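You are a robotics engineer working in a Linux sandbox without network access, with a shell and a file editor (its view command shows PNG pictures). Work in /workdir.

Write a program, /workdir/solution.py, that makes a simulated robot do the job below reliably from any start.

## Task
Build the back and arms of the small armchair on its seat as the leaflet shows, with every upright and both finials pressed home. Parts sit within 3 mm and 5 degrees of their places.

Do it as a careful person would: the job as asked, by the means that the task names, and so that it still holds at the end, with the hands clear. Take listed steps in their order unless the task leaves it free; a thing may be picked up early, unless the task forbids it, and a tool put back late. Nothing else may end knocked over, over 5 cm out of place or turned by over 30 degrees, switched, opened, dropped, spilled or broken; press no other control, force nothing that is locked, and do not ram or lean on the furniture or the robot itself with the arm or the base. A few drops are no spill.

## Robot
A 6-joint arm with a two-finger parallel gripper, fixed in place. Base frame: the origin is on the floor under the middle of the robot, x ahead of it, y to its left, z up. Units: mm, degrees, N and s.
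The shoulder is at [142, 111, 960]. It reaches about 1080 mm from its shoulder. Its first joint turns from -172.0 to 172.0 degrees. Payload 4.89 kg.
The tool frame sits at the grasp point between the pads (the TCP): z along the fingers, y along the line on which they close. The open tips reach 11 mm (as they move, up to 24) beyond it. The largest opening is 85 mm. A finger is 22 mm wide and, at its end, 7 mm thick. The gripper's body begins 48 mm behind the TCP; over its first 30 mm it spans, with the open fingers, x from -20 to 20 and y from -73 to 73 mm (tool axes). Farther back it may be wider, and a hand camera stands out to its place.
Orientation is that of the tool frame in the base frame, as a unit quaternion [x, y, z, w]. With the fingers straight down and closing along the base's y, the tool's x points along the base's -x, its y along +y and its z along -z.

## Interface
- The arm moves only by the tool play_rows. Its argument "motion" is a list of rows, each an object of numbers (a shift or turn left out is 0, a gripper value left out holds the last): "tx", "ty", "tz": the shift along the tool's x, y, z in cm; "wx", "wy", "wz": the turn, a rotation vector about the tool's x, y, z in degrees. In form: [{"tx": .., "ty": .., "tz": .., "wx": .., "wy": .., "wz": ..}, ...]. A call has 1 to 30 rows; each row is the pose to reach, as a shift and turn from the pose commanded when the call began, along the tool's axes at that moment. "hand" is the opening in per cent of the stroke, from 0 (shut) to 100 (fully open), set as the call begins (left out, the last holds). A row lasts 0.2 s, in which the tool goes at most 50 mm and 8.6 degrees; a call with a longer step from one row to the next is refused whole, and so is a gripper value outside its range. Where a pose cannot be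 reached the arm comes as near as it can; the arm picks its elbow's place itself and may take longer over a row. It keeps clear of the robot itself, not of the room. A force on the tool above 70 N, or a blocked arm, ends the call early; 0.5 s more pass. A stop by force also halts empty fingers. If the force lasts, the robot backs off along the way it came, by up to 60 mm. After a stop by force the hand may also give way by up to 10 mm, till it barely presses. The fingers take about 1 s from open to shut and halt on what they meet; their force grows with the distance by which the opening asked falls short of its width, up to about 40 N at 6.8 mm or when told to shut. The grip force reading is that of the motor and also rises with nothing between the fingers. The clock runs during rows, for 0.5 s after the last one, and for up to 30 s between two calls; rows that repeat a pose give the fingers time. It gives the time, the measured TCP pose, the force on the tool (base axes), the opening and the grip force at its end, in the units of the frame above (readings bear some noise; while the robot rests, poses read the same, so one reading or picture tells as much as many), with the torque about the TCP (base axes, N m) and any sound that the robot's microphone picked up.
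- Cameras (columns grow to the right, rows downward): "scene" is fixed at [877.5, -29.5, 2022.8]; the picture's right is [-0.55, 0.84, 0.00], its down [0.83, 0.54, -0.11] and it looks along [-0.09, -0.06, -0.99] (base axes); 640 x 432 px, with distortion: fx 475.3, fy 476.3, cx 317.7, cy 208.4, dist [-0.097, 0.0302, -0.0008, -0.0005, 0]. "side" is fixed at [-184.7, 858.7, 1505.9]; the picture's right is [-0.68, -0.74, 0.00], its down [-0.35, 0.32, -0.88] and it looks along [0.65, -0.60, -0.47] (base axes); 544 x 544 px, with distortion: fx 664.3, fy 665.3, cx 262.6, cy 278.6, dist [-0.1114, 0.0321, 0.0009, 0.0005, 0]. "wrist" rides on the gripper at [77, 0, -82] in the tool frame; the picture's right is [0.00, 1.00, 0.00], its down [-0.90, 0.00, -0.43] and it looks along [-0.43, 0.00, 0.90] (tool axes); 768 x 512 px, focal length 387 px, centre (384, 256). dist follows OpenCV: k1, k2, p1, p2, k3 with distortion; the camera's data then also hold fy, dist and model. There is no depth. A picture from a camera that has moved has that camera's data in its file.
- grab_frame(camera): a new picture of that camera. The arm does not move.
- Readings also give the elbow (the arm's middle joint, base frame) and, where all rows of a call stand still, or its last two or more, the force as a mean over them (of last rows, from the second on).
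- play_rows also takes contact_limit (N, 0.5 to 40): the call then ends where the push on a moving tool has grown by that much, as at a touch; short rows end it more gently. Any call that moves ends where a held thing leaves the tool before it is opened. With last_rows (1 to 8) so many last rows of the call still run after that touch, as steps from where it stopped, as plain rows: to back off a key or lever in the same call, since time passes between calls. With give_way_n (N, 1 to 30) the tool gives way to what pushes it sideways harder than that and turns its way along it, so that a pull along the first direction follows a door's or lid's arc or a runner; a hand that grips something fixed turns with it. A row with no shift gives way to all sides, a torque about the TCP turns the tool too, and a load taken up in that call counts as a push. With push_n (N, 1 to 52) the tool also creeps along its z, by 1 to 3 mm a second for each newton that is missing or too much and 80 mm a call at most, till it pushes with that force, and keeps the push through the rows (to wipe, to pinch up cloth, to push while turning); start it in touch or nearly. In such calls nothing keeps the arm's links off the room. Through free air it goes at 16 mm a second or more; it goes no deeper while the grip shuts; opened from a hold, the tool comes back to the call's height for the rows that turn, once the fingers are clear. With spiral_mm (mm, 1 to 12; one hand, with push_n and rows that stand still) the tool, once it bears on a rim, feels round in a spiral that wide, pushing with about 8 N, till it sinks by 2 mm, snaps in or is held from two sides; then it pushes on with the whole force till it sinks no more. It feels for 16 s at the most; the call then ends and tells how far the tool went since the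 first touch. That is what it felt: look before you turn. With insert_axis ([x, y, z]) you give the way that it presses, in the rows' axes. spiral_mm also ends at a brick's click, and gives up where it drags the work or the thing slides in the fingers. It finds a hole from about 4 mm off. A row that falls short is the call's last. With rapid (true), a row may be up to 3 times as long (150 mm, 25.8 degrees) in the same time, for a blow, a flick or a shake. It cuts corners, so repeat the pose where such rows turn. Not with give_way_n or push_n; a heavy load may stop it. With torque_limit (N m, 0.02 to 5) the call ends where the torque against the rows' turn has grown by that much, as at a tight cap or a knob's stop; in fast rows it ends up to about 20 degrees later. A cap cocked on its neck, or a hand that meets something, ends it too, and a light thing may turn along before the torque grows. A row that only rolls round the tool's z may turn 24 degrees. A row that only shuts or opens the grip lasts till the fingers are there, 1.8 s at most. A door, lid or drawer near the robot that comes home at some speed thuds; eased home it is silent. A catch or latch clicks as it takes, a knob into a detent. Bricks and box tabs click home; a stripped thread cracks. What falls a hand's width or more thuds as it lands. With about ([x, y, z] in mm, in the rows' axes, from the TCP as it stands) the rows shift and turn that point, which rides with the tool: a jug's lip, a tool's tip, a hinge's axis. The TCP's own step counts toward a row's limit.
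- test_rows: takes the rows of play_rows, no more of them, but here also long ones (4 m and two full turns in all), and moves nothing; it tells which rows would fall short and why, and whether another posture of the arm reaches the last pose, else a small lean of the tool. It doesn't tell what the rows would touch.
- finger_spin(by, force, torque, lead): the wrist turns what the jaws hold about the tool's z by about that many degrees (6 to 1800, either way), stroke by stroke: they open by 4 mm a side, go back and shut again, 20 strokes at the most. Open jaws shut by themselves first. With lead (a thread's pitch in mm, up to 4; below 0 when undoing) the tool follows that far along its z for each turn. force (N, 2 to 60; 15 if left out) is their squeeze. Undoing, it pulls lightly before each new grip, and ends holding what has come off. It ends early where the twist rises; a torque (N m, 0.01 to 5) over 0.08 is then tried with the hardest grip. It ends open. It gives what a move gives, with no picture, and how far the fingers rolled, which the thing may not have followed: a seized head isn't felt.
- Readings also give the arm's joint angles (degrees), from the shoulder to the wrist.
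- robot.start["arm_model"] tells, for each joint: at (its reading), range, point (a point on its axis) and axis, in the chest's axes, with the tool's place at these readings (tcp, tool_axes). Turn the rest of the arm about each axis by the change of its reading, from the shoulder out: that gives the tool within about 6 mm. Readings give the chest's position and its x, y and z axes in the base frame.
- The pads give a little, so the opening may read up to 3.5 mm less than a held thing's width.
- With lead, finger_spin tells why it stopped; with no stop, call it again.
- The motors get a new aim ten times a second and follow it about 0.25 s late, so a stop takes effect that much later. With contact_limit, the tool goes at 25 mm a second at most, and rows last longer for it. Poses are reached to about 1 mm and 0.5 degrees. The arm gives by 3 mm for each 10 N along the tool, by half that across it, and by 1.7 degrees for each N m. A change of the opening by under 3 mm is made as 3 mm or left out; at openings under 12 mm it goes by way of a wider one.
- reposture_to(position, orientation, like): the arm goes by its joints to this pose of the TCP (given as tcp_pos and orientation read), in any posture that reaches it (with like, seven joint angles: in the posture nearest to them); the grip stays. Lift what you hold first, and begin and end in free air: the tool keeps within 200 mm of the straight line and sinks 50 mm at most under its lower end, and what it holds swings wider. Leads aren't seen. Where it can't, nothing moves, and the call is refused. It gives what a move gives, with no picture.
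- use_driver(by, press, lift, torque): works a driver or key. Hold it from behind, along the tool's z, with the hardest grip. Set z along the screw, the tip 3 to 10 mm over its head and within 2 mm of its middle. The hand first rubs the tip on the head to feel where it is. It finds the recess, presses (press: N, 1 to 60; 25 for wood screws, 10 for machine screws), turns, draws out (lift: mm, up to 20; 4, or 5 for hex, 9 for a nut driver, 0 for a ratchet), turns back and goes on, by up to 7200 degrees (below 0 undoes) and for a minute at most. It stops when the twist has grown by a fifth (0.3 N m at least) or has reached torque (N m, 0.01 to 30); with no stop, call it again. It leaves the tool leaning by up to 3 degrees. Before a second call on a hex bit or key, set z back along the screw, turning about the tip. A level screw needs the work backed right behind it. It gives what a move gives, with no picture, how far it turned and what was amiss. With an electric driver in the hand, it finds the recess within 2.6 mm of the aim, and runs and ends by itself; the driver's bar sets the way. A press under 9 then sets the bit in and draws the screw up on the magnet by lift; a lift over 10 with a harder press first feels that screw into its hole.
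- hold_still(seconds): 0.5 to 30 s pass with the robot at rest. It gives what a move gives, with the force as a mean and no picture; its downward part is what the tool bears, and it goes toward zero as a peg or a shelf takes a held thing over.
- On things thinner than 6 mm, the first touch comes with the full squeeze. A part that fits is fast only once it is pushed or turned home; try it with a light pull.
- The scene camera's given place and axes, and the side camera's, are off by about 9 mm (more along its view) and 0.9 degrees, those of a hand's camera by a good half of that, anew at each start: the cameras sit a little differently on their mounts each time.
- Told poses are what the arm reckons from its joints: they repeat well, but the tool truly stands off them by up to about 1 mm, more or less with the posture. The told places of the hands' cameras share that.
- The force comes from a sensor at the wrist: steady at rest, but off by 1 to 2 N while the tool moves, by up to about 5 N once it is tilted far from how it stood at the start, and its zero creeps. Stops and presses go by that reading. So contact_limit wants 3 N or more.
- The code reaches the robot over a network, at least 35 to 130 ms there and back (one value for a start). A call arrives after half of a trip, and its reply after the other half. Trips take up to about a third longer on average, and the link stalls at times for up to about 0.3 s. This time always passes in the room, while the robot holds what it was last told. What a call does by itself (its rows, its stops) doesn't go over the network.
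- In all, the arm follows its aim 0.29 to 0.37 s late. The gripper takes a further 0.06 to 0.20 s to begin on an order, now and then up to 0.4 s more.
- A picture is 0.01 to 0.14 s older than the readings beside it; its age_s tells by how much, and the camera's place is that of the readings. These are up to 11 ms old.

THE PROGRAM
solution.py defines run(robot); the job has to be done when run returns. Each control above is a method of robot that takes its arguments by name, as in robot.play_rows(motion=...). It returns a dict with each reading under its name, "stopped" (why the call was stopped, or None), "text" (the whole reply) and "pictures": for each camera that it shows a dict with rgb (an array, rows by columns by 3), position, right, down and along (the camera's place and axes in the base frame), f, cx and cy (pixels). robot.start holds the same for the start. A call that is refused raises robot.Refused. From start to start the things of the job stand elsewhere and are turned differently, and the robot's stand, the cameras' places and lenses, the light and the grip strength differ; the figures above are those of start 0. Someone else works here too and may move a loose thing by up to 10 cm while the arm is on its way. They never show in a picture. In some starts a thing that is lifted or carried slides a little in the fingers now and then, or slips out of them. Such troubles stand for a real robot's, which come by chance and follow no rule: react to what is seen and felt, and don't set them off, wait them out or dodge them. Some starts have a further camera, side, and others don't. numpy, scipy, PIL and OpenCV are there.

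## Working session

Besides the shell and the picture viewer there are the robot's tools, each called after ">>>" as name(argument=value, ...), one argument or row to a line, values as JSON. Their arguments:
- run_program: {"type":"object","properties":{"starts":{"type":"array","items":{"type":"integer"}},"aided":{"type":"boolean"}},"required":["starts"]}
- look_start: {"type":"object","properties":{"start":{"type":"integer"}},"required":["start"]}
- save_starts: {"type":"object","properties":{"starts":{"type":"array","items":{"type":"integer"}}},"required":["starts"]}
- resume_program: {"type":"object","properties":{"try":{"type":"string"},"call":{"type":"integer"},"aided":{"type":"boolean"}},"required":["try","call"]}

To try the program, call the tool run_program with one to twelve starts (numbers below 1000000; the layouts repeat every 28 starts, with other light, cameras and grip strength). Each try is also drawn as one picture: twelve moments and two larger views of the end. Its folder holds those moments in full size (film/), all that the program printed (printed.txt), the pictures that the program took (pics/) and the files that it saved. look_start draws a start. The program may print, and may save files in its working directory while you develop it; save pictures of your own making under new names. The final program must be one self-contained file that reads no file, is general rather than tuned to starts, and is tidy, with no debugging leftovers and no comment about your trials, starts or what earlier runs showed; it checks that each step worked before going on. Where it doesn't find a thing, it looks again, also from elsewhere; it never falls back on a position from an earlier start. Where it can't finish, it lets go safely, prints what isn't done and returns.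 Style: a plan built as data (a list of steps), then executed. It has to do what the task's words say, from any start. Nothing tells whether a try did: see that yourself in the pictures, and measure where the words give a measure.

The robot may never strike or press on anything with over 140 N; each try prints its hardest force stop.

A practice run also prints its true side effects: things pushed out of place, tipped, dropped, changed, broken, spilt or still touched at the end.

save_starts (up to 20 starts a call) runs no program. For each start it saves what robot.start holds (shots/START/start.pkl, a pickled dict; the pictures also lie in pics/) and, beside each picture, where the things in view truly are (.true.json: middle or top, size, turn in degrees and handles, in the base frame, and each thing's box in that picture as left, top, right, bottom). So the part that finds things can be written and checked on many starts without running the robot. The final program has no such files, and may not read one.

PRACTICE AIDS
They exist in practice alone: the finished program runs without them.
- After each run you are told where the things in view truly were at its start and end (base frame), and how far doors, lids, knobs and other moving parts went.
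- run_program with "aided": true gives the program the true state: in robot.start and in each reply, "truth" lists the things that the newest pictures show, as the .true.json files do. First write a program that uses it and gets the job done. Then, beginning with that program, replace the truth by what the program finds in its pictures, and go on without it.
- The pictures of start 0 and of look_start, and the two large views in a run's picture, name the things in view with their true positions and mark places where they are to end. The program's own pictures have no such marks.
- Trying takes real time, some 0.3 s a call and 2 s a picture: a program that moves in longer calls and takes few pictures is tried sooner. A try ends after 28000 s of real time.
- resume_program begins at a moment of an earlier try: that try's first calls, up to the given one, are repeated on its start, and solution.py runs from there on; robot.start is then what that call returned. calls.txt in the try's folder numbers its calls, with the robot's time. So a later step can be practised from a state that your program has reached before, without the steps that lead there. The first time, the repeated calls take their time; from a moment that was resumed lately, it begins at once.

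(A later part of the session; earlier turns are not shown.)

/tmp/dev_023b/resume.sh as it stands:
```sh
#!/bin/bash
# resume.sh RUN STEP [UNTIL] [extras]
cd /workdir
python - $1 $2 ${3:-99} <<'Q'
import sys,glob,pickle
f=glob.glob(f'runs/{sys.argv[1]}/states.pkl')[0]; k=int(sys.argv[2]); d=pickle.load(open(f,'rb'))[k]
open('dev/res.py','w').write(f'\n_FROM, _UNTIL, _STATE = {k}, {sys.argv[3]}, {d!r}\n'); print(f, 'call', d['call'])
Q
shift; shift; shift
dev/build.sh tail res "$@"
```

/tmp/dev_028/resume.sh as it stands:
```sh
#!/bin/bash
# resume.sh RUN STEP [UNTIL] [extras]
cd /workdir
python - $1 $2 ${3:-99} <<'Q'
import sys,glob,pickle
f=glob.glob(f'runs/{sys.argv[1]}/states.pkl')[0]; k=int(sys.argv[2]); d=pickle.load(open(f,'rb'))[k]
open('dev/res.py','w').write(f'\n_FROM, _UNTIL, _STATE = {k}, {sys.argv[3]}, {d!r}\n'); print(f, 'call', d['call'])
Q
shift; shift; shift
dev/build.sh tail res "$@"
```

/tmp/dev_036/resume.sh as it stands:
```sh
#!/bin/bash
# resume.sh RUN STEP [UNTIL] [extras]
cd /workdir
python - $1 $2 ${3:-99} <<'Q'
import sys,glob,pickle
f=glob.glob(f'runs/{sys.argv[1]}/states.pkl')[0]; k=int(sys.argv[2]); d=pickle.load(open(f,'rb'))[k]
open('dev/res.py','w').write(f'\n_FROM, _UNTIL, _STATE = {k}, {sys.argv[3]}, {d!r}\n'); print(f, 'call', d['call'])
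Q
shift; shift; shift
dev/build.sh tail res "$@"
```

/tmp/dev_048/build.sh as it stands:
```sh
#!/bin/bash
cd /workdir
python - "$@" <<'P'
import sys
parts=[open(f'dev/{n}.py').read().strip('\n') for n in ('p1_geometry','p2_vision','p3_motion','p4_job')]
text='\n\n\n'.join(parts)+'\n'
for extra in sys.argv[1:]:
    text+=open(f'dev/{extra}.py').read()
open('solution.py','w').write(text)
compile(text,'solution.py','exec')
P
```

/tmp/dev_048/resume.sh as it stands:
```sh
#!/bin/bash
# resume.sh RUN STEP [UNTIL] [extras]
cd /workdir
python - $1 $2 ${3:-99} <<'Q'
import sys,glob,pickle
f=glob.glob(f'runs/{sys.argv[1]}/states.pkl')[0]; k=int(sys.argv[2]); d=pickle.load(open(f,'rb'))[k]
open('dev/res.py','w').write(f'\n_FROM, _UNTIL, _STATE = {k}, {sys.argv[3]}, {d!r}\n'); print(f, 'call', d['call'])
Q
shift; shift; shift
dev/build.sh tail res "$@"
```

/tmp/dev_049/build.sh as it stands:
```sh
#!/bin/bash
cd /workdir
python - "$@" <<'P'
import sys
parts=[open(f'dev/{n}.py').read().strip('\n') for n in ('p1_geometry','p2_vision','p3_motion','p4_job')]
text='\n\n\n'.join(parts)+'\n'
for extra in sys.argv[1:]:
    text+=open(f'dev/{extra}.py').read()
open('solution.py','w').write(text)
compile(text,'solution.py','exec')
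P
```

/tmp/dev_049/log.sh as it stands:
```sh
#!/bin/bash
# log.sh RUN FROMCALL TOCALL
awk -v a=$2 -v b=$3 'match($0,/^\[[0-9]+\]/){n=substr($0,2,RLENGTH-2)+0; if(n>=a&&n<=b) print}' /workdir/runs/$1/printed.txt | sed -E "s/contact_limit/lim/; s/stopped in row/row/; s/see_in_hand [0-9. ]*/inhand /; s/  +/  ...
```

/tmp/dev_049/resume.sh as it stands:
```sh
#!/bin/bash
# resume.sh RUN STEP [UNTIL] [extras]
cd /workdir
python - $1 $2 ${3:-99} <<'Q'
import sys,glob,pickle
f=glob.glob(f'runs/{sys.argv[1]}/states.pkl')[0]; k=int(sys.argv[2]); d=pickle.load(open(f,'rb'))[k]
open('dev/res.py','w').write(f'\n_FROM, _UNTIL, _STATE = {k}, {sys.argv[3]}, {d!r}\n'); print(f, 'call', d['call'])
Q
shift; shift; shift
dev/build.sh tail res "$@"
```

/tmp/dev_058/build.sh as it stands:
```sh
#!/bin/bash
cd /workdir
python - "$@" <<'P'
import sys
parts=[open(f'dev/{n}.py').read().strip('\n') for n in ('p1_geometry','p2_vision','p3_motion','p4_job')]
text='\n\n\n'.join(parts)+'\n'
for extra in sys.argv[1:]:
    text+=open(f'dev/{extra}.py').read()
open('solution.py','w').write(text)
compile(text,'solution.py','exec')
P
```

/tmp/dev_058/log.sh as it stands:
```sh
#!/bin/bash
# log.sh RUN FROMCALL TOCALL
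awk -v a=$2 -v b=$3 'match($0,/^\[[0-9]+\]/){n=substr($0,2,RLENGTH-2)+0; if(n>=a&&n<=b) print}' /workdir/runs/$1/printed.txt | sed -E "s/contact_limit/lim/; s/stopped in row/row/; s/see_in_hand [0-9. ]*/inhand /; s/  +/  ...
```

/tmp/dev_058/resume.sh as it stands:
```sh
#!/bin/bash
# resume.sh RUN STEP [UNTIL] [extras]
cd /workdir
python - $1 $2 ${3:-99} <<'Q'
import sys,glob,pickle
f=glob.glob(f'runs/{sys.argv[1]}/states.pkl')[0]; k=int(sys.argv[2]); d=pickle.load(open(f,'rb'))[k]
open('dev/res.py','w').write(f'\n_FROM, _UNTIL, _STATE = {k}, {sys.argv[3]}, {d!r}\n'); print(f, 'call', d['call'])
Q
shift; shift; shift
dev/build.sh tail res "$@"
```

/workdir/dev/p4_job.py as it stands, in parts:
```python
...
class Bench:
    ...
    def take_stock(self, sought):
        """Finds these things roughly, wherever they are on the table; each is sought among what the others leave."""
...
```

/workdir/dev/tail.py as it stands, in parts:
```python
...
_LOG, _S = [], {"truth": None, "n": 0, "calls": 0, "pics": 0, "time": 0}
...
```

```bash
cd /workdir && cat dev/x_lost.py; dev/log.sh 063_start135 765 800 170 | head -40; dev/resume.sh 063_start135 14 14
```

```text
_restore0 = _restore
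def _restore(s, d):
    _restore0(s, d)
    s.take_stock([*s.racks, *s.loose])
def _stop_here(self, step, home, tops):
    raise SystemExit
_thread0 = Workshop.find
def _findx(self, thing):
    _thread0(self, thing)
    if thing.shape is CREST_RAIL and _DONE_AFTER_FIND:
        _say("STANDS")
        raise DeadEnd("test")
Workshop.find = _findx
_DONE_AFTER_FIND = False
[766] fit#68 confirm chair arm moved [-1.1 0.6 0. 0. 0. -0.] share 1.00 yaw -159.4 true-fit [-0.8 0.3 -0.8] yaw 111.0 tilt 0
[770] fit#69 confirm chair arm moved [0. 0.1 0. 0. 0. -0.] share 0.98 yaw -159.4 true-fit [-0.9 0.4 -0.8] yaw 111.0 tilt 0
[771] set_gap<grasp<take hand: 0.0 [715.8 -566.3 765.6] F [0.9 -0.1 0.5] M0.16 gap 38.9 21.8 
[772] shift<lift<take lim: 6 [716.6 -566.6 810.2] F [0.7 -0.2 -1.] M0.13 gap 38.9 21.3 
[775] glide<travel<slip_over [645.9 -388.2 899.2] F [0.6 -0.3 0.1] M0.11 gap 0.0 17.8 row 14: the held thing left the tool; the commanded pose is now the measured one 
[775] TROUBLE the hand was row 14: the held thing left the tool; the commanded pose is now the measured one in glide<travel<slip_over
[776] set_gap<free_hand hand: 0.0 [645.9 -388.2 899.3] F [1.1 -0.6 -0.1] M0.21 gap 0.0 18.1 
[779] find tall rack [640. 212. 740. -2. -0. 0.] 0.98 
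[779] find short rack [727.9 -308.1 740. -0. -0. 0.] 0.97 
[779] find crest rail [809.3 388.3 740. 76. -0. 0.] 0.86 true-fit [-2.2 -8.1 0.] yaw -14.0 tilt 0
[779] find chair arm [598.1 -537. 740. -130. -0. 0.] 0.73 true-fit [2.7 6.8 9.] yaw -127.0 tilt 90
[782] fit#70 post_top back post moved [-2.6 0.4 0. 0. 0. 0.] share 0.96 yaw 0.0 true-fit [1.7 -1.4 -0.3] yaw -144.0 tilt 0
[784] fit#71 locate 0.76 0.53 chair arm moved [-13.6 6.8 0.8 0. 0. 1.6] share 0.76 yaw -128.4 true-fit [-9.4 -0.8 8.2] yaw -127.0 tilt 90
[785] set_gap<grasp<take hand: 58.8 [594. -418.2 981.2] F [1.3 0.2 0.4] M0.27 gap 50.0 0.0 
[787] fit#72 confirm chair arm moved [0. -0.4 0. 0. 0. -0.] share 0.42 yaw -128.4 true-fit [-9.1 -1. 8.2] yaw -127.0 tilt 90
[789] fit#73 confirm chair arm moved [0.9 -2. 0. 0. 0. -0.] share 0.32 yaw -128.4 true-fit [-6.9 -1.5 8.2] yaw -127.0 tilt 90
[789] TROUBLE the chair arm isnt where it was in confirm<come_to<grasp<take
[790] set_gap<free_hand hand: 70.6 [682.8 -440.4 765.4] F [0.7 -0.1 0.5] M0.14 gap 60.1 0.0 
[795] find tall rack [640. 212. 740. -2. -0. 0.] 0.98 
[795] find short rack [727.9 -308.1 740. -0. -0. 0.] 0.97 
[795] find crest rail [809.3 388.3 740. 76. -0. 0.] 0.86 true-fit [-2.2 -8.1 0.] yaw -14.0 tilt 0
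[795] find chair arm [598.1 -537. 740. -130. -0. 0.] 0.73 true-fit [2.7 6.8 9.] yaw -127.0 tilt 90
[798] fit#74 post_top back post moved [-2.4 0.5 0. 0. 0. 0.] share 0.96 yaw 0.0 true-fit [1.6 -1.6 -0.3] yaw -144.0 tilt 0
[800] fit#75 locate 0.76 0.53 chair arm moved [-13.6 7.1 0.8 0. 0. 1.6] share 0.76 yaw -128.4 true-fit [-9.6 -0.6 8.2] yaw -127.0 tilt 90
runs/063_start135/states.pkl call 754
```

```bash
cd /workdir && cat > dev/x_refind.py <<'E'

_restore0 = _restore
def _restore(s, d):
    _restore0(s, d)
    _S["calls"] = 776
    s.take_stock([*s.racks, *s.loose])
E
dev/resume.sh 063_start135 14 14 x_refind
```

```text
runs/063_start135/states.pkl call 754
```

>>> resume_program(
  try="runs/063_start135",
  call=776,
  aided=true,
)

```text
start 135: the program ran to its end; ended at 1733 s after 89 calls; force stops 0; side effects: none; picture: runs/064_start135/film.png
truly, at the start (base frame, mm): chair arm middle [771.0, -449.0, 749.0], turned -86.0 degrees; chair arm middle [691.0, -575.0, 749.0], turned 111.0 degrees; curved crest rail middle [809.0, 388.0, 761.0], turned -14.0 degrees; back post middle [728.0, 232.0, 883.0], turned -91.0 degrees; back post middle [727.0, 176.0, 883.0], turned -91.0 degrees; long spindle middle [672.0, 233.0, 863.0], turned -91.0 degrees; long spindle middle [671.0, 178.0, 863.0], turned -91.0 degrees; long spindle middle [616.0, 235.0, 863.0], turned -91.0 degrees; long spindle middle [615.0, 179.0, 863.0], turned -91.0 degrees; long spindle middle [559.0, 208.0, 863.0], turned -91.0 degrees; arm stump middle [785.0, -277.0, 814.0], turned -89.0 degrees; arm stump middle [786.0, -333.0, 814.0], turned -89.0 degrees; short spindle middle [729.0, -279.0, 814.0], turned -89.0 degrees; short spindle middle [730.0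, -335.0, 814.0], turned -89.0 degrees; ball finial middle [673.0, -280.0, 791.0], turned -89.0 degrees; ball finial middle [674.0, -336.0, 791.0], turned -89.0 degrees
truly, at the end (base frame, mm): chair arm middle [658.0, -171.0, 877.0], turned -90.0 degrees; chair arm middle [659.0, 70.0, 877.0], turned -90.0 degrees; curved crest rail middle [809.0, 388.0, 761.0], turned -14.0 degrees; back post middle [748.0, 69.0, 882.0], turned -144.0 degrees; back post middle [748.0, -170.0, 882.0], turned -74.0 degrees; long spindle middle [763.0, 25.0, 861.0], turned -109.0 degrees; long spindle middle [763.0, -127.0, 861.0], turned -46.0 degrees; long spindle middle [771.0, -13.0, 861.0], turned -120.0 degrees; long spindle middle [770.0, -89.0, 862.0], turned -52.0 degrees; long spindle middle [773.0, -51.0, 862.0], turned -108.0 degrees; arm stump middle [581.0, -171.0, 812.0], turned -97.0 degrees; arm stump middle [582.0, 70.0, 812.0], turned -117.0 degrees; short spindle middle [664.0, -171.0, 813.0], turned -83.0 degrees; short spindle middle [665.0, 69.0, 813.0], turned -57.0 degrees; ball finial middle [673.0, -280.0, 791.0], turned -89.0 degrees; ball finial middle [674.0, -336.0, 791.0], turned -89.0 degrees
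arm moved [ 0.1 -0.3 -0.2 -0.   0.1 -0. ] share 0.91 yaw 0.1 true-fit [ 0.5 -0.5 -2.7] yaw -90.0 tilt 1
[840] level 50.2
[844]    shift<lower<thread {'contact_limit': 5} [631.9  69.8 903.4] F [ 1.   0.2 -0.1] M0.15 gap 38.9 22.0   
[845]    shift<lower<thread {'contact_limit': 5} [632.   69.7 897.5] F [1. 0. 0.] M0.18 gap 38.9 22.2   
[846] fit#11 see_in_hand 0.89 chair arm moved [ 0.1  0.   0.5 -0.  -0.3 -0.1] share 0.89 yaw 0.1 true-fit [ 0.7  0.1 -2.5] yaw -90.0 tilt 1
[847] level 7.1
[849]    shift<lower<thread {'contact_limit': 5} [632.3  69.6 893.2] F [0.6 0.  1.1] M0.06 gap 38.9 21.5 stopped in row 7: touch  
[850] fit#12 see_in_hand 0.96 chair arm moved [-0.1 -0.   1.9 -0.  -1.  -0. ] share 0.96 yaw 0.1 true-fit [-0.1  0.2 -1.2] yaw -90.0 tilt 0
[853] level 2.9
[857]    set_gap<let_go<lower {'hand': 58.8} [633.5  70.  895.6] F [ 0.8 -0.   0.4] M0.13 gap 50.4 0.1   
[863] fit#13 threaded 0.91,0.91@0.5 0.86,0.94@0.6 0.58,0.72@16.7 top 0.6 chair arm moved [-0.5  0.3  0.5  0.2 -0.3 -0.1] share 0.91 yaw -0.1 true-fit [ 0.8 -0.4  0.2] yaw -90.0 tilt 0
.                                                                                                                                                                                                                                                                                                                                                                                                                                                                                                                                                                                                                                                                                                                            
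.                                                                                                                                                                                                                                                                                                                                                                                                                                                                                                                                                                                                                                                                                                                            
calls 865 real 187 cpu 11
```

```bash
cd /workdir && cut -c1-190 runs/064_start135/printed.txt | head -50
```

```text
[779] find tall rack [640. 212. 740.  -2.  -0.   0.] 0.98 
[779] find short rack [ 727.9 -308.1  740.    -0.    -0.     0. ] 0.96 
[779] find chair arm [ 598.1 -537.   740.  -130.    -0.     0. ] 0.73 true-fit [2.7 6.8 9. ] yaw -127.0 tilt 90
[779] find crest rail [809.3 388.3 740.   76.   -0.    0. ] 0.87 true-fit [-2.2 -8.1  0. ] yaw -14.0 tilt 0
[779] === step 14 put on chair arm t=1499
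[782] fit#0 post_top back post moved [-2.3  0.4  0.   0.   0.   0. ] share 1.00 yaw 0.0 true-fit [ 1.5 -1.4 -0.3] yaw -144.0 tilt 0
[784] fit#1 locate 0.76 0.51 chair arm moved [-7.3 10.6 17.3 89.9  3.3  1.2] share 1.00 yaw -127.2 true-fit [ 0.4 -0.2 -1.3] yaw -127.0 tilt 90
[786] holes 0.45 0.44 eye [-91.9 194.9 193.8] TURNED
[787]    set_gap<grasp<take {'hand': 35.3} [ 600.9 -419.1  924.8] F [ 1.2 -0.3  0.7] M0.26 gap 30.0 0.1   
[790] fit#2 confirm chair arm moved [-0.   0.  -1.9 -0.  -0.  -0. ] share 0.50 yaw -127.2 true-fit [ 1.9 -1.4 -1.4] yaw -127.0 tilt 90
[792] fit#3 confirm chair arm moved [-0.   0.   0.3 -0.  -0.  -0. ] share 0.50 yaw -127.2 true-fit [ 1.7 -1.2 -1.4] yaw -127.0 tilt 90
[793]    set_gap<grasp<take {'hand': 0.0} [ 656.7 -459.9  781.7] F [ 0.8 -0.1  0.5] M0.12 gap 18.1 21.9   
[794]    shift<lift<take {'contact_limit': 6} [ 657.1 -459.7  826.8] F [ 0.9 -0.1 -1.3] M0.18 gap 18.1 21.5   
[802]    shift<put_down<relocate {'contact_limit': 6} [ 630.8 -451.4  784.7] F [ 0.7 -0.5  1.1] M0.22 gap 18.1 22.3   
[803]    shift<put_down<relocate {'contact_limit': 6} [ 631.1 -451.7  777.2] F [ 0.5 -0.2  2.3] M0.16 gap 18.1 22.5 stopped in row 9: touch  
[804]    set_gap<let_go<put_down {'hand': 35.3} [ 631.1 -451.7  777.2] F [ 0.3 -0.4  1.7] M0.21 gap 30.4 0.3   
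[808] fit#4 locate 0.63 1.00 chair arm moved [ -0.3  16.5 -17.1  50.    0.6  -1.3] share 1.00 yaw -38.6 true-fit [ 0.8 -0.8 -0.8] yaw -129.0 tilt 0
[809]    set_gap<grasp<take {'hand': 58.8} [ 629.5 -360.5 1001.5] F [ 1.3 -0.5 -0.5] M0.19 gap 50.4 0.1   
[811] fit#5 confirm chair arm moved [0.2 0.2 0.  0.  0.  0. ] share 1.00 yaw -38.6 true-fit [ 0.5 -0.9 -0.8] yaw -129.0 tilt 0
[814] fit#6 confirm chair arm moved [-0.2  0.2  0.   0.   0.   0. ] share 1.00 yaw -38.6 true-fit [ 0.5 -1.1 -0.8] yaw -129.0 tilt 0
[815]    set_gap<grasp<take {'hand': 0.0} [ 616.4 -429.7  765.2] F [ 0.8 -0.1  0.9] M0.11 gap 38.9 21.6   
[816]    shift<lift<take {'contact_limit': 6} [ 616.4 -429.5  810.3] F [ 0.8 -0.1 -0.8] M0.14 gap 38.9 21.5   
[822] fit#7 see_in_hand 0.87 chair arm moved [-0.8  0.1 -1.6  0.   0.8 -0.1] share 0.87 yaw -0.4 true-fit [ 0.4  0.1 -2.9] yaw -90.0 tilt 3
[824]    shift<slip_over<thread {'contact_limit': 5} [ 630.7   70.  1031.9] F [ 0.8  0.1 -0.2] M0.14 gap 38.9 21.8   
[825] fit#8 see_in_hand 0.94 chair arm moved [ 0.1 -0.2 -1.3 -0.   0.7 -0. ] share 0.94 yaw 0.1 true-fit [ 0.5 -0.3 -2.3] yaw -90.0 tilt 2
[827] level 138.7
[831]    shift<lower<thread {'contact_limit': 5} [632.8  70.6 991.8] F [ 0.8 -0.1 -0.1] M0.14 gap 38.9 21.7   
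[832]    shift<lower<thread {'contact_limit': 5} [632.9  70.6 986.2] F [ 0.7 -0.3 -0. ] M0.14 gap 38.9 21.4   
[833] fit#9 see_in_hand 0.89 chair arm moved [-0.2 -0.2 -1.  -0.   0.5 -0.1] share 0.89 yaw 0.1 true-fit [ 0.2 -0.7 -1.7] yaw -90.0 tilt 1
[834] level 94.3
[836]    shift<lower<thread {'contact_limit': 5} [632.5  69.3 948.2] F [ 0.8 -0.1  0.1] M0.16 gap 38.9 21.6   
[837]    shift<lower<thread {'contact_limit': 5} [632.4  69.4 942.1] F [ 0.8 -0.  -0.1] M0.15 gap 38.9 22.3   
[838] fit#10 see_in_hand 0.91 chair arm moved [ 0.1 -0.3 -0.2 -0.   0.1 -0. ] share 0.91 yaw 0.1 true-fit [ 0.5 -0.5 -2.7] yaw -90.0 tilt 1
[840] level 50.2
[844]    shift<lower<thread {'contact_limit': 5} [631.9  69.8 903.4] F [ 1.   0.2 -0.1] M0.15 gap 38.9 22.0   
[845]    shift<lower<thread {'contact_limit': 5} [632.   69.7 897.5] F [1. 0. 0.] M0.18 gap 38.9 22.2   
[846] fit#11 see_in_hand 0.89 chair arm moved [ 0.1  0.   0.5 -0.  -0.3 -0.1] share 0.89 yaw 0.1 true-fit [ 0.7  0.1 -2.5] yaw -90.0 tilt 1
[847] level 7.1
[849]    shift<lower<thread {'contact_limit': 5} [632.3  69.6 893.2] F [0.6 0.  1.1] M0.06 gap 38.9 21.5 stopped in row 7: touch  
[850] fit#12 see_in_hand 0.96 chair arm moved [-0.1 -0.   1.9 -0.  -1.  -0. ] share 0.96 yaw 0.1 true-fit [-0.1  0.2 -1.2] yaw -90.0 tilt 0
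[853] level 2.9
[857]    set_gap<let_go<lower {'hand': 58.8} [633.5  70.  895.6] F [ 0.8 -0.   0.4] M0.13 gap 50.4 0.1   
[863] fit#13 threaded 0.91,0.91@0.5 0.86,0.94@0.6 0.58,0.72@16.7 top 0.6 chair arm moved [-0.5  0.3  0.5  0.2 -0.3 -0.1] share 0.91 yaw -0.1 true-fit [ 0.8 -0.4  0.2] yaw -90.0 tilt 0
.                                                                                                                                                                                             
.                                                                                                                                                                                             
calls 865 real 187 cpu 11
```

View /workdir/runs/064_start135/film.png

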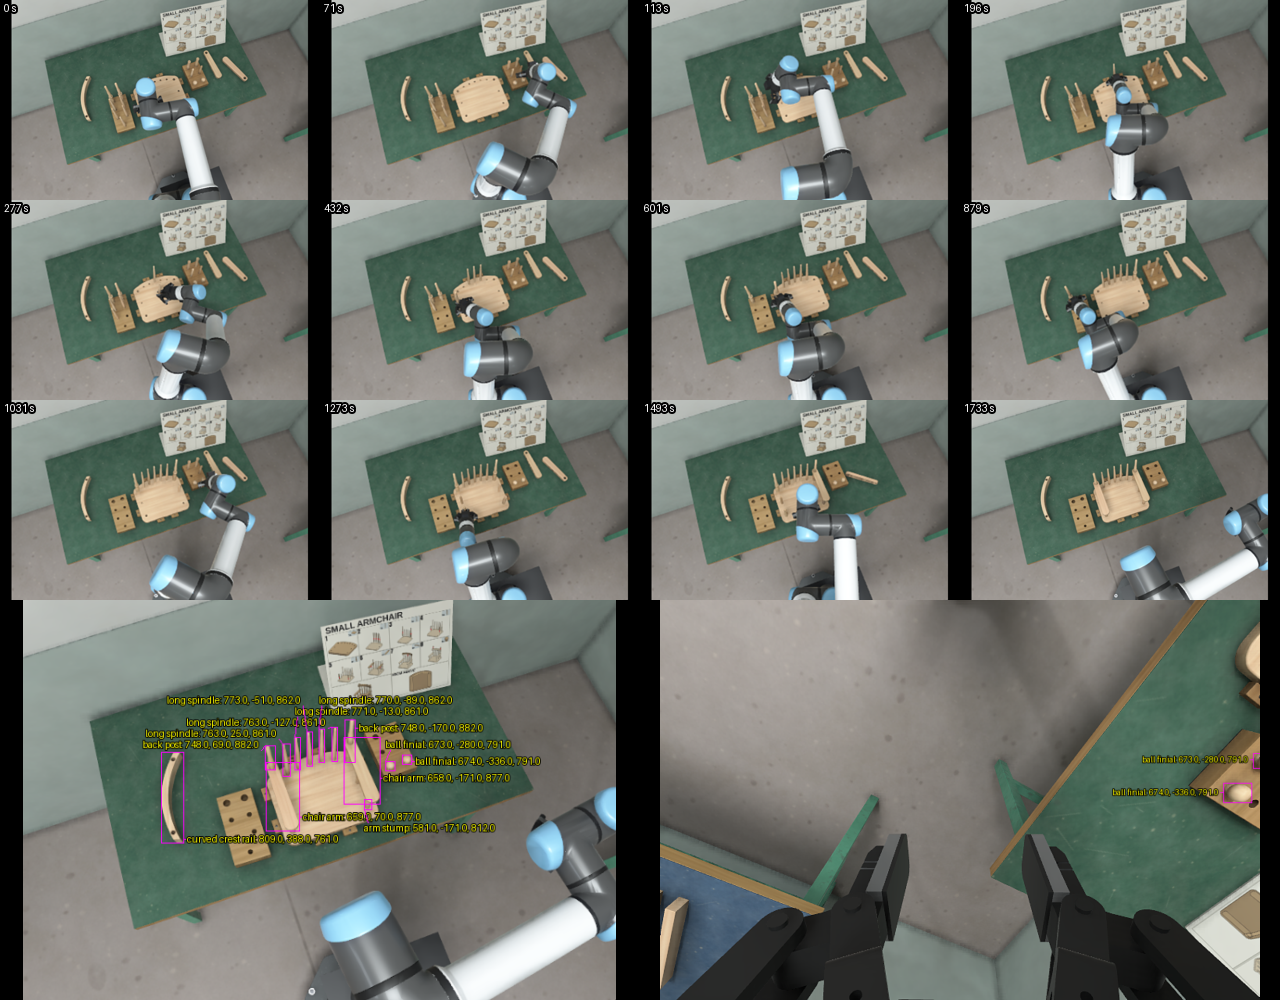

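```bash
cd /workdir && dev/resume.sh 063_start128 15 15
```

```text
Traceback (most recent call last):
  File "<stdin>", line 2, in <module>
KeyError: 15
```

```bash
cd /workdir && grep -n "=== step\|TROUBLE" runs/063_start128/printed.txt | cut -c1-150 | tail -12; dev/resume.sh 063_start128 1 1
```

```text
1:[0] === step 0 find the parts t=0
11:[17] === step 1 lay the boards ready t=56
21:[43] TROUBLE the crest rail isn't where it was in confirm<come_to<grasp<take
37:[77] TROUBLE the crest rail isn't where it was in confirm<come_to<grasp<take
53:[111] TROUBLE the crest rail isn't where it was in confirm<come_to<grasp<take
69:[144] TROUBLE the crest rail isn't where it was in confirm<come_to<grasp<take
85:[176] TROUBLE the crest rail isn't where it was in confirm<come_to<grasp<take
101:[208] TROUBLE the crest rail isn't where it was in confirm<come_to<grasp<take
runs/063_start128/states.pkl call 17
```

>>> resume_program(
  try="runs/063_start128",
  call=17,
  aided=true,
)

```text
start 128: the program ran to its end; ended at 194 s after 47 calls; force stops 0; side effects: none; picture: runs/065_start128/film.png
truly, at the start (base frame, mm): chair arm middle [866.0, -533.0, 749.0], turned -88.0 degrees; chair arm middle [747.0, -677.0, 749.0], turned -39.0 degrees; curved crest rail middle [814.0, 292.0, 761.0], turned -176.0 degrees; back post middle [899.0, 128.0, 883.0], turned -94.0 degrees; back post middle [895.0, 72.0, 883.0], turned -94.0 degrees; long spindle middle [843.0, 132.0, 863.0], turned -94.0 degrees; long spindle middle [839.0, 77.0, 863.0], turned -94.0 degrees; long spindle middle [787.0, 137.0, 863.0], turned -94.0 degrees; long spindle middle [783.0, 81.0, 863.0], turned -94.0 degrees; long spindle middle [729.0, 113.0, 863.0],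 turned -94.0 degrees; arm stump middle [813.0, -352.0, 814.0], turned -70.0 degrees; arm stump middle [832.0, -405.0, 814.0], turned -70.0 degrees; short spindle middle [760.0, -372.0, 814.0], turned -70.0 degrees; short spindle middle [780.0, -424.0, 814.0], turned -70.0 degrees; ball finial middle [708.0, -392.0, 791.0], turned -70.0 degrees; ball finial middle [727.0, -444.0, 791.0], turned -70.0 degrees
truly, at the end (base frame, mm): chair arm middle [866.0, -533.0, 749.0], turned -88.0 degrees; chair arm middle [747.0, -677.0, 749.0], turned -39.0 degrees; curved crest rail middle [724.0, 277.0, 761.0], turned 53.0 degrees; back post middle [899.0, 128.0, 883.0], turned -94.0 degrees; back post middle [895.0, 72.0, 883.0], turned -94.0 degrees; long spindle middle [843.0, 132.0, 863.0], turned -94.0 degrees; long spindle middle [839.0, 77.0, 863.0], turned -94.0 degrees; long spindle middle [787.0, 137.0, 863.0], turned -94.0 degrees; long spindle middle [783.0, 81.0, 863.0], turned -94.0 degrees; long spindle middle [729.0, 113.0, 863.0], turned -94.0 degrees; arm stump middle [813.0, -352.0, 814.0], turned -70.0 degrees; arm stump middle [832.0, -405.0, 814.0], turned -70.0 degrees; short spindle middle [760.0, -372.0, 814.0], turned -70.0 degrees; short spindle middle [780.0, -424.0, 814.0], turned -70.0 degrees; ball finial middle [708.0, -392.0, 791.0], turned -70.0 degrees; ball finial middle [727.0, -444.0, 791.0], turned -70.0 degrees
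 [ 0.2  0.2 -0.4] M0.06 gap 31.6 0.2   
[40] fit#5 confirm crest rail moved [0.5 0.  0.  0.  0.  0. ] share 0.99 yaw -85.8 true-fit [1.3 1.1 0.8] yaw -176.0 tilt 0
[43] fit#6 confirm crest rail moved [-0.2  0.2  0.   0.   0.   0. ] share 0.35 yaw -85.8 true-fit [1.1 0.9 0.8] yaw -176.0 tilt 0
[43] TROUBLE the crest rail isn't where it was in confirm<come_to<grasp<take
[46] fit#7 confirm crest rail moved [-0.1  0.3  0.   0.   0.   0. ] share 0.98 yaw -85.8 true-fit [1.1 0.9 0.8] yaw -176.0 tilt 0
[51]    set_gap<grasp<take {'hand': 0.0} [811.1 273.  776.7] F [ 0.3  0.7 -0.4] M0.21 gap 20.7 44.7   
[52]    shift<lift<take {'contact_limit': 6} [811.7 273.4 822. ] F [ 0.2  0.7 -2.1] M0.09 gap 20.7 44.9   
[59]    shift<put_down<relocate {'contact_limit': 6} [710.9 290.5 782.1] F [ 0.1 -1.9  0.1] M0.38 gap 20.7 45.3   
[60]    shift<put_down<relocate {'contact_limit': 6} [711.1 290.7 777.2] F [ 0.2 -2.2  2. ] M0.42 gap 20.7 44.6 stopped in row 7: touch  
[61]    set_gap<let_go<put_down {'hand': 37.6} [711.  290.7 777.2] F [-0.3 -2.3  1.3] M0.40 gap 32.4 0.0   
.                                                                                                                                                                                                                                                                                                                                                                                                                                                                                                                                                                                                                                                                                                                            
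.                                                                                                                                                                                                                                                                                                                                                                                                                                                                                                                                                                                                                                                                                                                            
calls 64 real 99 cpu 10
```

```bash
cd /workdir && dev/build.sh tail && awk 'length>120' dev/p[1-4]*.py; (seq 0 27 | xargs -P2 -n7 python dev/mock.py > /tmp/mock.txt 2>&1; grep -c DRAG /tmp/mock.txt; grep '<\|Error' /tmp/mock.txt | cut -c1-300; wc -l /tmp/mock.txt)
```

```text
3
28 /tmp/mock.txt
```

>>> run_program(
  starts=[137,138,139,140,141,142,143,144,145,146,147,148],
  aided=false,
)

```text
start 137: the program ran to its end; ended at 1695 s after 927 calls; force stops 0; side effects: none; picture: runs/066_start137/film.png
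truly, at the start (base frame, mm): chair arm middle [790.0, -316.0, 749.0], turned -86.0 degrees; chair arm middle [765.0, -472.0, 749.0], turned -20.0 degrees; curved crest rail middle [719.0, 470.0, 761.0], turned -11.0 degrees; back post middle [810.0, 345.0, 883.0], turned -89.0 degrees; back post middle [810.0, 289.0, 883.0], turned -89.0 degrees; long spindle middle [754.0, 345.0, 863.0], turned -89.0 degrees; long spindle middle [754.0, 289.0, 863.0], turned -89.0 degrees; long spindle middle [698.0, 344.0, 863.0], turned -89.0 degrees; long spindle middle [699.0, 288.0, 863.0], turned -89.0 degrees; long spindle middle [642.0, 315.0, 863.0], turned -89.0 degrees; arm stump middle [784.0, -177.0, 814.0], turned -89.0 degrees; arm stump middle [785.0, -233.0, 814.0], turned -89.0 degrees; short spindle middle [728.0, -178.0, 814.0], turned -89.0 degrees; short spindle middle [729.0, -234.0, 814.0], turned -89.0 degrees; ball finial middle [672.0, -179.0, 791.0], turned -89.0 degrees; ball finial middle [673.0, -235.0, 791.0], turned -89.0 degrees
truly, at the end (base frame, mm): chair arm middle [709.0, -70.0, 876.0], turned -90.0 degrees; chair arm middle [708.0, 169.0, 877.0], turned -90.0 degrees; curved crest rail middle [805.0, 50.0, 983.0], turned -90.0 degrees; back post middle [798.0, 170.0, 882.0], turned -145.0 degrees; back post middle [798.0, -70.0, 882.0], turned -114.0 degrees; long spindle middle [813.0, 126.0, 861.0], turned -166.0 degrees; long spindle middle [814.0, -26.0, 861.0], turned -63.0 degrees; long spindle middle [821.0, 88.0, 861.0], turned -126.0 degrees; long spindle middle [821.0, 12.0, 861.0], turned -107.0 degrees; long spindle middle [824.0, 50.0, 861.0], turned -113.0 degrees; arm stump middle [632.0, -70.0, 812.0], turned -82.0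 degrees; arm stump middle [632.0, 170.0, 812.0], turned -86.0 degrees; short spindle middle [715.0, -70.0, 812.0], turned -80.0 degrees; short spindle middle [715.0, 170.0, 813.0], turned -56.0 degrees; ball finial middle [798.0, -70.0, 1020.0], turned -141.0 degrees; ball finial middle [798.0, 170.0, 1020.0], turned -58.0 degrees
 ] share 0.91 yaw -21.0 
[913] fit#91 see_in_hand 0.94 ball finial moved [ 0.6  0.1 -0.  -0.  -0.  -0. ] share 0.94 yaw 13.3 
[917]    shift<feel_down<_feel2 {'contact_limit': 5} [ 790.4  167.7 1039.4] F [2.  0.9 1.9] M0.42 gap 26.5 24.6   
[918]    shift<feel_down<_feel2 {'contact_limit': 5} [ 791.2  168.1 1035.2] F [2.9 0.8 3.9] M0.43 gap 26.5 25.1 stopped in row 7: touch  
[918] left 0.2
[919]    shift<press<press_in  [ 791.   168.2 1034.8] F [3.2 0.8 7.4] M0.43 gap 26.5 24.6   
[920]    shift<press<press_in  [ 790.5  168.  1034.1] F [ 5.5  1.3 10.6] M0.37 gap 26.5 25.0   
[921]    shift<press<press_in  [ 790.8  168.1 1033.7] F [ 3.4  0.9 14.5] M0.38 gap 26.5 24.9   
[922]    shift<press<press_in  [ 790.9  168.3 1032.9] F [ 7.1  2.5 17.7] M0.35 gap 26.5 24.8  snap 
[923]    shift<relax<press  [ 791.8  168.4 1033. ] F [3.9 1.4 6.3] M0.38 gap 26.5 24.1   
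[924]    shift<relax<press  [ 791.9  168.4 1033. ] F [2.8 1.1 4.5] M0.46 gap 26.5 25.2   
[925]    set_gap<let_go<press_in {'hand': 45.9} [ 791.8  168.3 1032.6] F [2.1 0.7 2.2] M0.43 gap 38.7 0.1   
.                                                                                                                                                                                                                                                                                                                                                                                                                                                                                                                                                                                                                                                                                                                            
.                                                                                                                                                                                                                                                                                                                                                                                                                                                                                                                                                                                                                                                                                                                            
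calls 927 real 1665 cpu 110

start 138: the program ran to its end; ended at 1831 s after 1033 calls; force stops 0; side effects: none; picture: runs/066_start138/film.png
truly, at the start (base frame, mm): chair arm middle [782.0, -461.0, 749.0], turned -89.0 degrees; chair arm middle [746.0, -609.0, 749.0], turned 38.0 degrees; curved crest rail middle [776.0, 351.0, 761.0], turned 156.0 degrees; back post middle [854.0, 170.0, 883.0], turned -91.0 degrees; back post middle [853.0, 114.0, 883.0], turned -91.0 degrees; long spindle middle [798.0, 171.0, 863.0], turned -91.0 degrees; long spindle middle [797.0, 115.0, 863.0], turned -91.0 degrees; long spindle middle [742.0, 172.0, 863.0], turned -91.0 degrees; long spindle middle [741.0, 116.0, 863.0], turned -91.0 degrees; long spindle middle [686.0, 145.0, 863.0], turned -91.0 degrees; arm stump middle [899.0, -329.0, 814.0], turned -92.0 degrees; arm stump middle [897.0, -385.0, 814.0], turned -92.0 degrees; short spindle middle [843.0, -327.0, 814.0], turned -92.0 degrees; short spindle middle [841.0, -383.0, 814.0], turned -92.0 degrees; ball finial middle [787.0, -325.0, 791.0], turned -92.0 degrees; ball finial middle [785.0, -381.0, 791.0], turned -92.0 degrees
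truly, at the end (base frame, mm): chair arm middle [759.0, -220.0, 876.0], turned -90.0 degrees; chair arm middle [758.0, 20.0, 876.0], turned -90.0 degrees; curved crest rail middle [855.0, -100.0, 983.0], turned -90.0 degrees; back post middle [848.0, 20.0, 882.0], turned -132.0 degrees; back post middle [848.0, -220.0, 882.0], turned -51.0 degrees; long spindle middle [863.0, -24.0, 861.0], turned -106.0 degrees; long spindle middle [863.0, -176.0, 861.0], turned -38.0 degrees; long spindle middle [871.0, -62.0, 861.0], turned -110.0 degrees; long spindle middle [871.0, -138.0, 861.0], turned -50.0 degrees; long spindle middle [874.0, -100.0, 861.0], turned -111.0 degrees; arm stump middle [682.0, -220.0, 812.0], turned -95.0 degrees; arm stump middle [682.0, 20.0, 812.0], turned -101.0 degrees; short spindle middle [765.0, -220.0, 812.0], turned -87.0 degrees; short spindle middle [765.0, 20.0, 812.0], turned -65.0 degrees; ball finial middle [848.0, -220.0, 1020.0], turned -84.0 degrees; ball finial middle [848.0, 20.0, 1020.0], turned -53.0 degrees

[1020] fit#97 see_in_hand 0.68 0.94 ball finial moved [ 1.1  0.  -0.8 -0.   0.  -0. ] share 0.95 yaw 11.8 
[1022]    shift<feel_down<_feel2 {'contact_limit': 5} [ 839.7   18.3 1039.7] F [-0.7  1.1 -0.4] M0.20 gap 26.9 29.8   
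[1023]    shift<feel_down<_feel2 {'contact_limit': 5} [ 839.9   18.3 1034.6] F [0.5 0.5 1.1] M0.09 gap 26.9 29.7 stopped in row 7: touch  
[1023] left -0.3
[1024]    shift<press<press_in  [ 839.9   18.6 1034.5] F [0.2 0.8 5.2] M0.15 gap 26.9 30.4   
[1025]    shift<press<press_in  [ 839.9   18.5 1034.2] F [-0.1  0.6  8. ] M0.17 gap 26.9 29.2   
[1026]    shift<press<press_in  [ 840.1   18.6 1034. ] F [-0.2  0.7 11.6] M0.21 gap 26.9 30.0   
[1027]    shift<press<press_in  [ 840.    18.7 1033. ] F [ 3.7  1.4 15. ] M0.29 gap 26.9 30.0  snap 
[1028]    shift<relax<press  [ 840.4   18.6 1033.1] F [0.3 0.2 5.6] M0.17 gap 26.9 29.8   
[1029]    shift<relax<press  [ 840.4   18.6 1033.1] F [0.1 0.3 2.6] M0.19 gap 26.9 29.5   
[1030]    set_gap<let_go<press_in {'hand': 45.9} [ 840.5   18.4 1032.4] F [-0.5  0.6  0.3] M0.10 gap 38.9 0.1   
.                                                                                                                                                                                                                                                                                                                                                                                                                                                                                                                                                                                                                                                                                                                            
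.                                                                                                                                                                                                                                                                                                                                                                                                                                                                                                                                                                                                                                                                                                                            
calls 1033 real 1870 cpu 119

start 139: the program ran to its end; ended at 1750 s after 964 calls; force stops 0; side effects: none; picture: runs/066_start139/film.png
truly, at the start (base frame, mm): chair arm middle [791.0, -320.0, 749.0], turned -98.0 degrees; chair arm middle [746.0, -444.0, 749.0], turned -76.0 degrees; curved crest rail middle [742.0, 455.0, 761.0], turned 173.0 degrees; back post middle [738.0, 348.0, 883.0], turned -77.0 degrees; back post middle [751.0, 294.0, 883.0], turned -77.0 degrees; long spindle middle [683.0, 336.0, 863.0], turned -77.0 degrees; long spindle middle [696.0, 281.0, 863.0], turned -77.0 degrees; long spindle middle [629.0, 323.0, 863.0], turned -77.0 degrees; long spindle middle [642.0, 268.0, 863.0], turned -77.0 degrees; long spindle middle [581.0, 283.0, 863.0], turned -77.0 degrees; arm stump middle [844.0, -182.0, 814.0], turned -93.0 degrees; arm stump middle [842.0, -238.0, 814.0], turned -93.0 degrees; short spindle middle [788.0, -179.0, 814.0], turned -93.0 degrees; short spindle middle [786.0, -235.0, 814.0], turned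 -93.0 degrees; ball finial middle [732.0, -177.0, 791.0], turned -93.0 degrees; ball finial middle [730.0, -232.0, 791.0], turned -93.0 degrees
truly, at the end (base frame, mm): chair arm middle [709.0, -70.0, 876.0], turned -90.0 degrees; chair arm middle [709.0, 170.0, 876.0], turned -90.0 degrees; curved crest rail middle [805.0, 50.0, 983.0], turned -90.0 degrees; back post middle [798.0, 170.0, 882.0], turned -136.0 degrees; back post middle [798.0, -70.0, 882.0], turned -75.0 degrees; long spindle middle [813.0, 126.0, 861.0], turned -105.0 degrees; long spindle middle [813.0, -26.0, 861.0], turned -41.0 degrees; long spindle middle [821.0, 88.0, 861.0], turned -110.0 degrees; long spindle middle [821.0, 12.0, 861.0], turned -36.0 degrees; long spindle middle [824.0, 50.0, 861.0], turned -102.0 degrees; arm stump middle [632.0, -70.0, 812.0], turned -85.0 degrees; arm stump middle [632.0, 170.0, 812.0], turned -89.0 degrees; short spindle middle [715.0, -70.0, 812.0], turned -85.0 degrees; short spindle middle [715.0, 170.0, 812.0], turned -60.0 degrees; ball finial middle [798.0, -70.0, 1020.0], turned -93.0 degrees; ball finial middle [798.0, 170.0, 1020.0], turned -50.0 degrees
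'hand': 45.9} [ 790.6  165.7 1028.5] F [ 3.7  1.1 -0.8] M0.46 gap 39.2 0.0   
[953]    set_gap<tamp<press_in {'hand': 0.0} [ 756.3  152.  1093.5] F [ 3.9  1.4 -1.8] M0.43 gap 0.0 20.4   
[955]    shift<tamp<press_in {'contact_limit': 5} [ 796.8  172.  1063.2] F [0.9 0.8 1.4] M0.22 gap 0.0 19.5   
[956]    shift<tamp<press_in {'contact_limit': 5} [ 796.5  171.8 1059.3] F [1.2 1.  2.3] M0.21 gap 0.0 19.2 stopped in row 6: touch  
[957]    shift<press<tamp  [ 796.4  171.8 1059.2] F [1.  0.9 6.9] M0.21 gap 0.0 17.8   
[958]    shift<press<tamp  [ 796.4  171.9 1059.1] F [ 0.8  1.  10.6] M0.24 gap 0.0 18.2   
[959]    shift<press<tamp  [ 796.5  171.9 1059. ] F [ 0.5  1.  14.1] M0.21 gap 0.0 17.7   
[960]    shift<press<tamp  [ 796.5  171.6 1058.1] F [-0.5  0.8 17.3] M0.22 gap 0.0 18.2  snap 
[961]    shift<relax<press  [ 796.6  171.7 1058.2] F [ 1.8 -0.3  5.5] M0.19 gap 0.0 17.9   
[962]    shift<relax<press  [ 796.6  171.7 1058.2] F [1.2 0.8 3.6] M0.21 gap 0.0 17.4   
[963]    shift<tamp<press_in  [ 796.5  171.8 1102. ] F [0.8 0.8 0.5] M0.22 gap 0.0 20.0   
.                                                                                                                                                                                                                                                                                                                                                                                                                                                                                                                                                                                                                                                                                                                            
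.                                                                                                                                                                                                                                                                                                                                                                                                                                                                                                                                                                                                                                                                                                                            
calls 964 real 1725 cpu 82

start 140: the program ran to its end; ended at 1783 s after 1013 calls; force stops 0; side effects: none; picture: runs/066_start140/film.png
truly, at the start (base frame, mm): chair arm middle [840.0, -426.0, 749.0], turned -90.0 degrees; chair arm middle [857.0, -582.0, 749.0], turned -28.0 degrees; curved crest rail middle [788.0, 427.0, 761.0], turned 154.0 degrees; back post middle [856.0, 288.0, 883.0], turned -83.0 degrees; back post middle [863.0, 232.0, 883.0], turned -83.0 degrees; long spindle middle [801.0, 281.0, 863.0], turned -83.0 degrees; long spindle middle [807.0, 225.0, 863.0], turned -83.0 degrees; long spindle middle [745.0, 275.0, 863.0], turned -83.0 degrees; long spindle middle [751.0, 219.0, 863.0], turned -83.0 degrees; long spindle middle [693.0, 240.0, 863.0], turned -83.0 degrees; arm stump middle [846.0, -279.0, 814.0], turned -96.0 degrees; arm stump middle [840.0, -335.0, 814.0], turned -96.0 degrees; short spindle middle [790.0, -274.0, 814.0], turned -96.0 degrees; short spindle middle [784.0, -330.0, 814.0], turned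 -96.0 degrees; ball finial middle [734.0, -268.0, 791.0], turned -96.0 degrees; ball finial middle [729.0, -324.0, 791.0], turned -96.0 degrees
truly, at the end (base frame, mm): chair arm middle [809.0, -170.0, 876.0], turned -90.0 degrees; chair arm middle [809.0, 70.0, 876.0], turned -90.0 degrees; curved crest rail middle [905.0, -50.0, 983.0], turned -90.0 degrees; back post middle [898.0, 70.0, 882.0], turned -139.0 degrees; back post middle [898.0, -170.0, 882.0], turned -116.0 degrees; long spindle middle [913.0, 26.0, 861.0], turned -153.0 degrees; long spindle middle [914.0, -126.0, 861.0], turned -104.0 degrees; long spindle middle [921.0, -12.0, 861.0], turned -111.0 degrees; long spindle middle [921.0, -88.0, 861.0], turned -47.0 degrees; long spindle middle [924.0, -50.0, 861.0], turned -107.0 degrees; arm stump middle [732.0, -170.0, 812.0], turned -90.0 degrees; arm stump middle [732.0, 70.0, 812.0], turned -96.0 degrees; short spindle middle [815.0, -170.0, 812.0], turned -88.0 degrees; short spindle middle [815.0, 70.0, 812.0], turned -68.0 degrees; ball finial middle [898.0, -170.0, 1020.0], turned -106.0 degrees; ball finial middle [898.0, 70.0, 1020.0], turned -81.0 degrees
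w -26.0 
[998] fit#94 see_in_hand 0.95 ball finial moved [ 0.6  0.5  0.   0.1 -0.   0. ] share 0.95 yaw -10.0 
[1002]    shift<feel_down<_feel2 {'contact_limit': 5} [ 889.4   71.6 1040.6] F [ 0.1  0.5 -0.5] M0.11 gap 26.3 27.5   
[1003]    shift<feel_down<_feel2 {'contact_limit': 5} [ 889.7   71.4 1034.9] F [0.3 0.4 0.8] M0.11 gap 26.3 27.9 stopped in row 8: touch  
[1003] left -0.2
[1004]    shift<press<press_in  [ 889.5   71.4 1034.7] F [0.6 0.3 4.9] M0.09 gap 26.3 28.0   
[1005]    shift<press<press_in  [ 889.4   71.4 1034.4] F [0.8 0.3 8.1] M0.13 gap 26.3 28.1   
[1006]    shift<press<press_in  [ 889.3   71.2 1034.2] F [ 1.1  0.2 11.7] M0.05 gap 26.3 27.6   
[1007]    shift<press<press_in  [ 889.4   71.  1033.5] F [ 2.5 -0.2 15.6] M0.15 gap 26.3 28.5  snap 
[1008]    shift<relax<press  [ 889.7   71.1 1033.6] F [1.3 0.2 5.3] M0.18 gap 26.3 27.4   
[1009]    shift<relax<press  [ 889.7   71.2 1033.6] F [1.2 0.3 0.5] M0.18 gap 26.3 27.9   
[1010]    set_gap<let_go<press_in {'hand': 45.9} [ 889.7   71.2 1033.7] F [ 0.6  0.2 -0.1] M0.10 gap 38.9 0.1   
.                                                                                                                                                                                                                                                                                                                                                                                                                                                                                                                                                                                                                                                                                                                            
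.                                                                                                                                                                                                                                                                                                                                                                                                                                                                                                                                                                                                                                                                                                                            
calls 1013 real 1853 cpu 114

start 141: the program ran to its end; ended at 1667 s after 940 calls; force stops 0; side effects: none; picture: runs/066_start141/film.png
truly, at the start (base frame, mm): chair arm middle [766.0, -422.0, 749.0], turned -92.0 degrees; chair arm middle [838.0, -585.0, 749.0], turned -172.0 degrees; curved crest rail middle [778.0, 379.0, 761.0], turned -14.0 degrees; back post middle [796.0, 220.0, 883.0], turned -99.0 degrees; back post middle [787.0, 164.0, 883.0], turned -99.0 degrees; long spindle middle [741.0, 229.0, 863.0], turned -99.0 degrees; long spindle middle [732.0, 173.0, 863.0], turned -99.0 degrees; long spindle middle [686.0, 238.0, 863.0], turned -99.0 degrees; long spindle middle [677.0, 182.0, 863.0], turned -99.0 degrees; long spindle middle [626.0, 219.0, 863.0], turned -99.0 degrees; arm stump middle [872.0, -264.0, 814.0], turned -75.0 degrees; arm stump middle [887.0, -318.0, 814.0], turned -75.0 degrees; short spindle middle [818.0, -278.0, 814.0], turned -75.0 degrees; short spindle middle [833.0, -333.0, 814.0], turned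 -75.0 degrees; ball finial middle [764.0, -293.0, 791.0], turned -75.0 degrees; ball finial middle [779.0, -347.0, 791.0], turned -75.0 degrees
truly, at the end (base frame, mm): chair arm middle [708.0, -170.0, 876.0], turned -90.0 degrees; chair arm middle [708.0, 70.0, 876.0], turned -90.0 degrees; curved crest rail middle [805.0, -50.0, 983.0], turned -90.0 degrees; back post middle [798.0, 70.0, 882.0], turned -151.0 degrees; back post middle [797.0, -170.0, 882.0], turned -85.0 degrees; long spindle middle [813.0, 26.0, 861.0], turned -116.0 degrees; long spindle middle [813.0, -126.0, 861.0], turned -64.0 degrees; long spindle middle [821.0, -12.0, 861.0], turned -127.0 degrees; long spindle middle [821.0, -88.0, 862.0], turned -47.0 degrees; long spindle middle [824.0, -50.0, 861.0], turned -125.0 degrees; arm stump middle [631.0, -170.0, 812.0], turned -93.0 degrees; arm stump middle [632.0, 70.0, 812.0], turned -97.0 degrees; short spindle middle [714.0, -170.0, 812.0], turned -69.0 degrees; short spindle middle [715.0, 70.0, 812.0], turned -45.0 degrees; ball finial middle [798.0, -170.0, 1020.0], turned -100.0 degrees; ball finial middle [798.0, 70.0, 1020.0], turned -58.0 degrees
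aw -25.9 
[926] fit#90 see_in_hand 0.99 ball finial moved [-0.2 -0.2 -0.  -0.   0.  -0. ] share 0.99 yaw -9.6 
[930]    shift<feel_down<_feel2 {'contact_limit': 5} [ 790.8   70.4 1040.1] F [ 1.2  0.9 -1.5] M0.09 gap 26.4 26.9   
[931]    shift<feel_down<_feel2 {'contact_limit': 5} [ 790.2   70.7 1034.1] F [ 1.6  1.3 -0.5] M0.16 gap 26.4 26.6 stopped in row 8: touch  
[931] left -0.3
[932]    shift<press<press_in  [ 790.6   71.1 1034. ] F [ 1.6 -0.1  4.6] M0.12 gap 26.4 27.1   
[933]    shift<press<press_in  [ 790.5   71.1 1033.9] F [ 1.7 -0.   8.1] M0.08 gap 26.4 27.1   
[934]    shift<press<press_in  [ 790.5   71.1 1033.7] F [ 1.6 -0.1 13. ] M0.04 gap 26.4 27.0   
[935]    shift<press<press_in  [ 790.7   70.7 1032.6] F [ 2.1 -0.6 14.3] M0.04 gap 26.4 27.1  snap 
[936]    shift<relax<press  [ 790.8   70.6 1032.6] F [1.9 0.5 3.6] M0.15 gap 26.4 27.1   
[937]    shift<relax<press  [ 790.9   70.6 1032.7] F [ 2.   0.7 -1.3] M0.14 gap 26.4 26.8   
[938]    set_gap<let_go<press_in {'hand': 45.9} [ 790.9   70.6 1032.7] F [ 1.9  0.9 -1.7] M0.08 gap 38.7 0.1   
.                                                                                                                                                                                                                                                                                                                                                                                                                                                                                                                                                                                                                                                                                                                            
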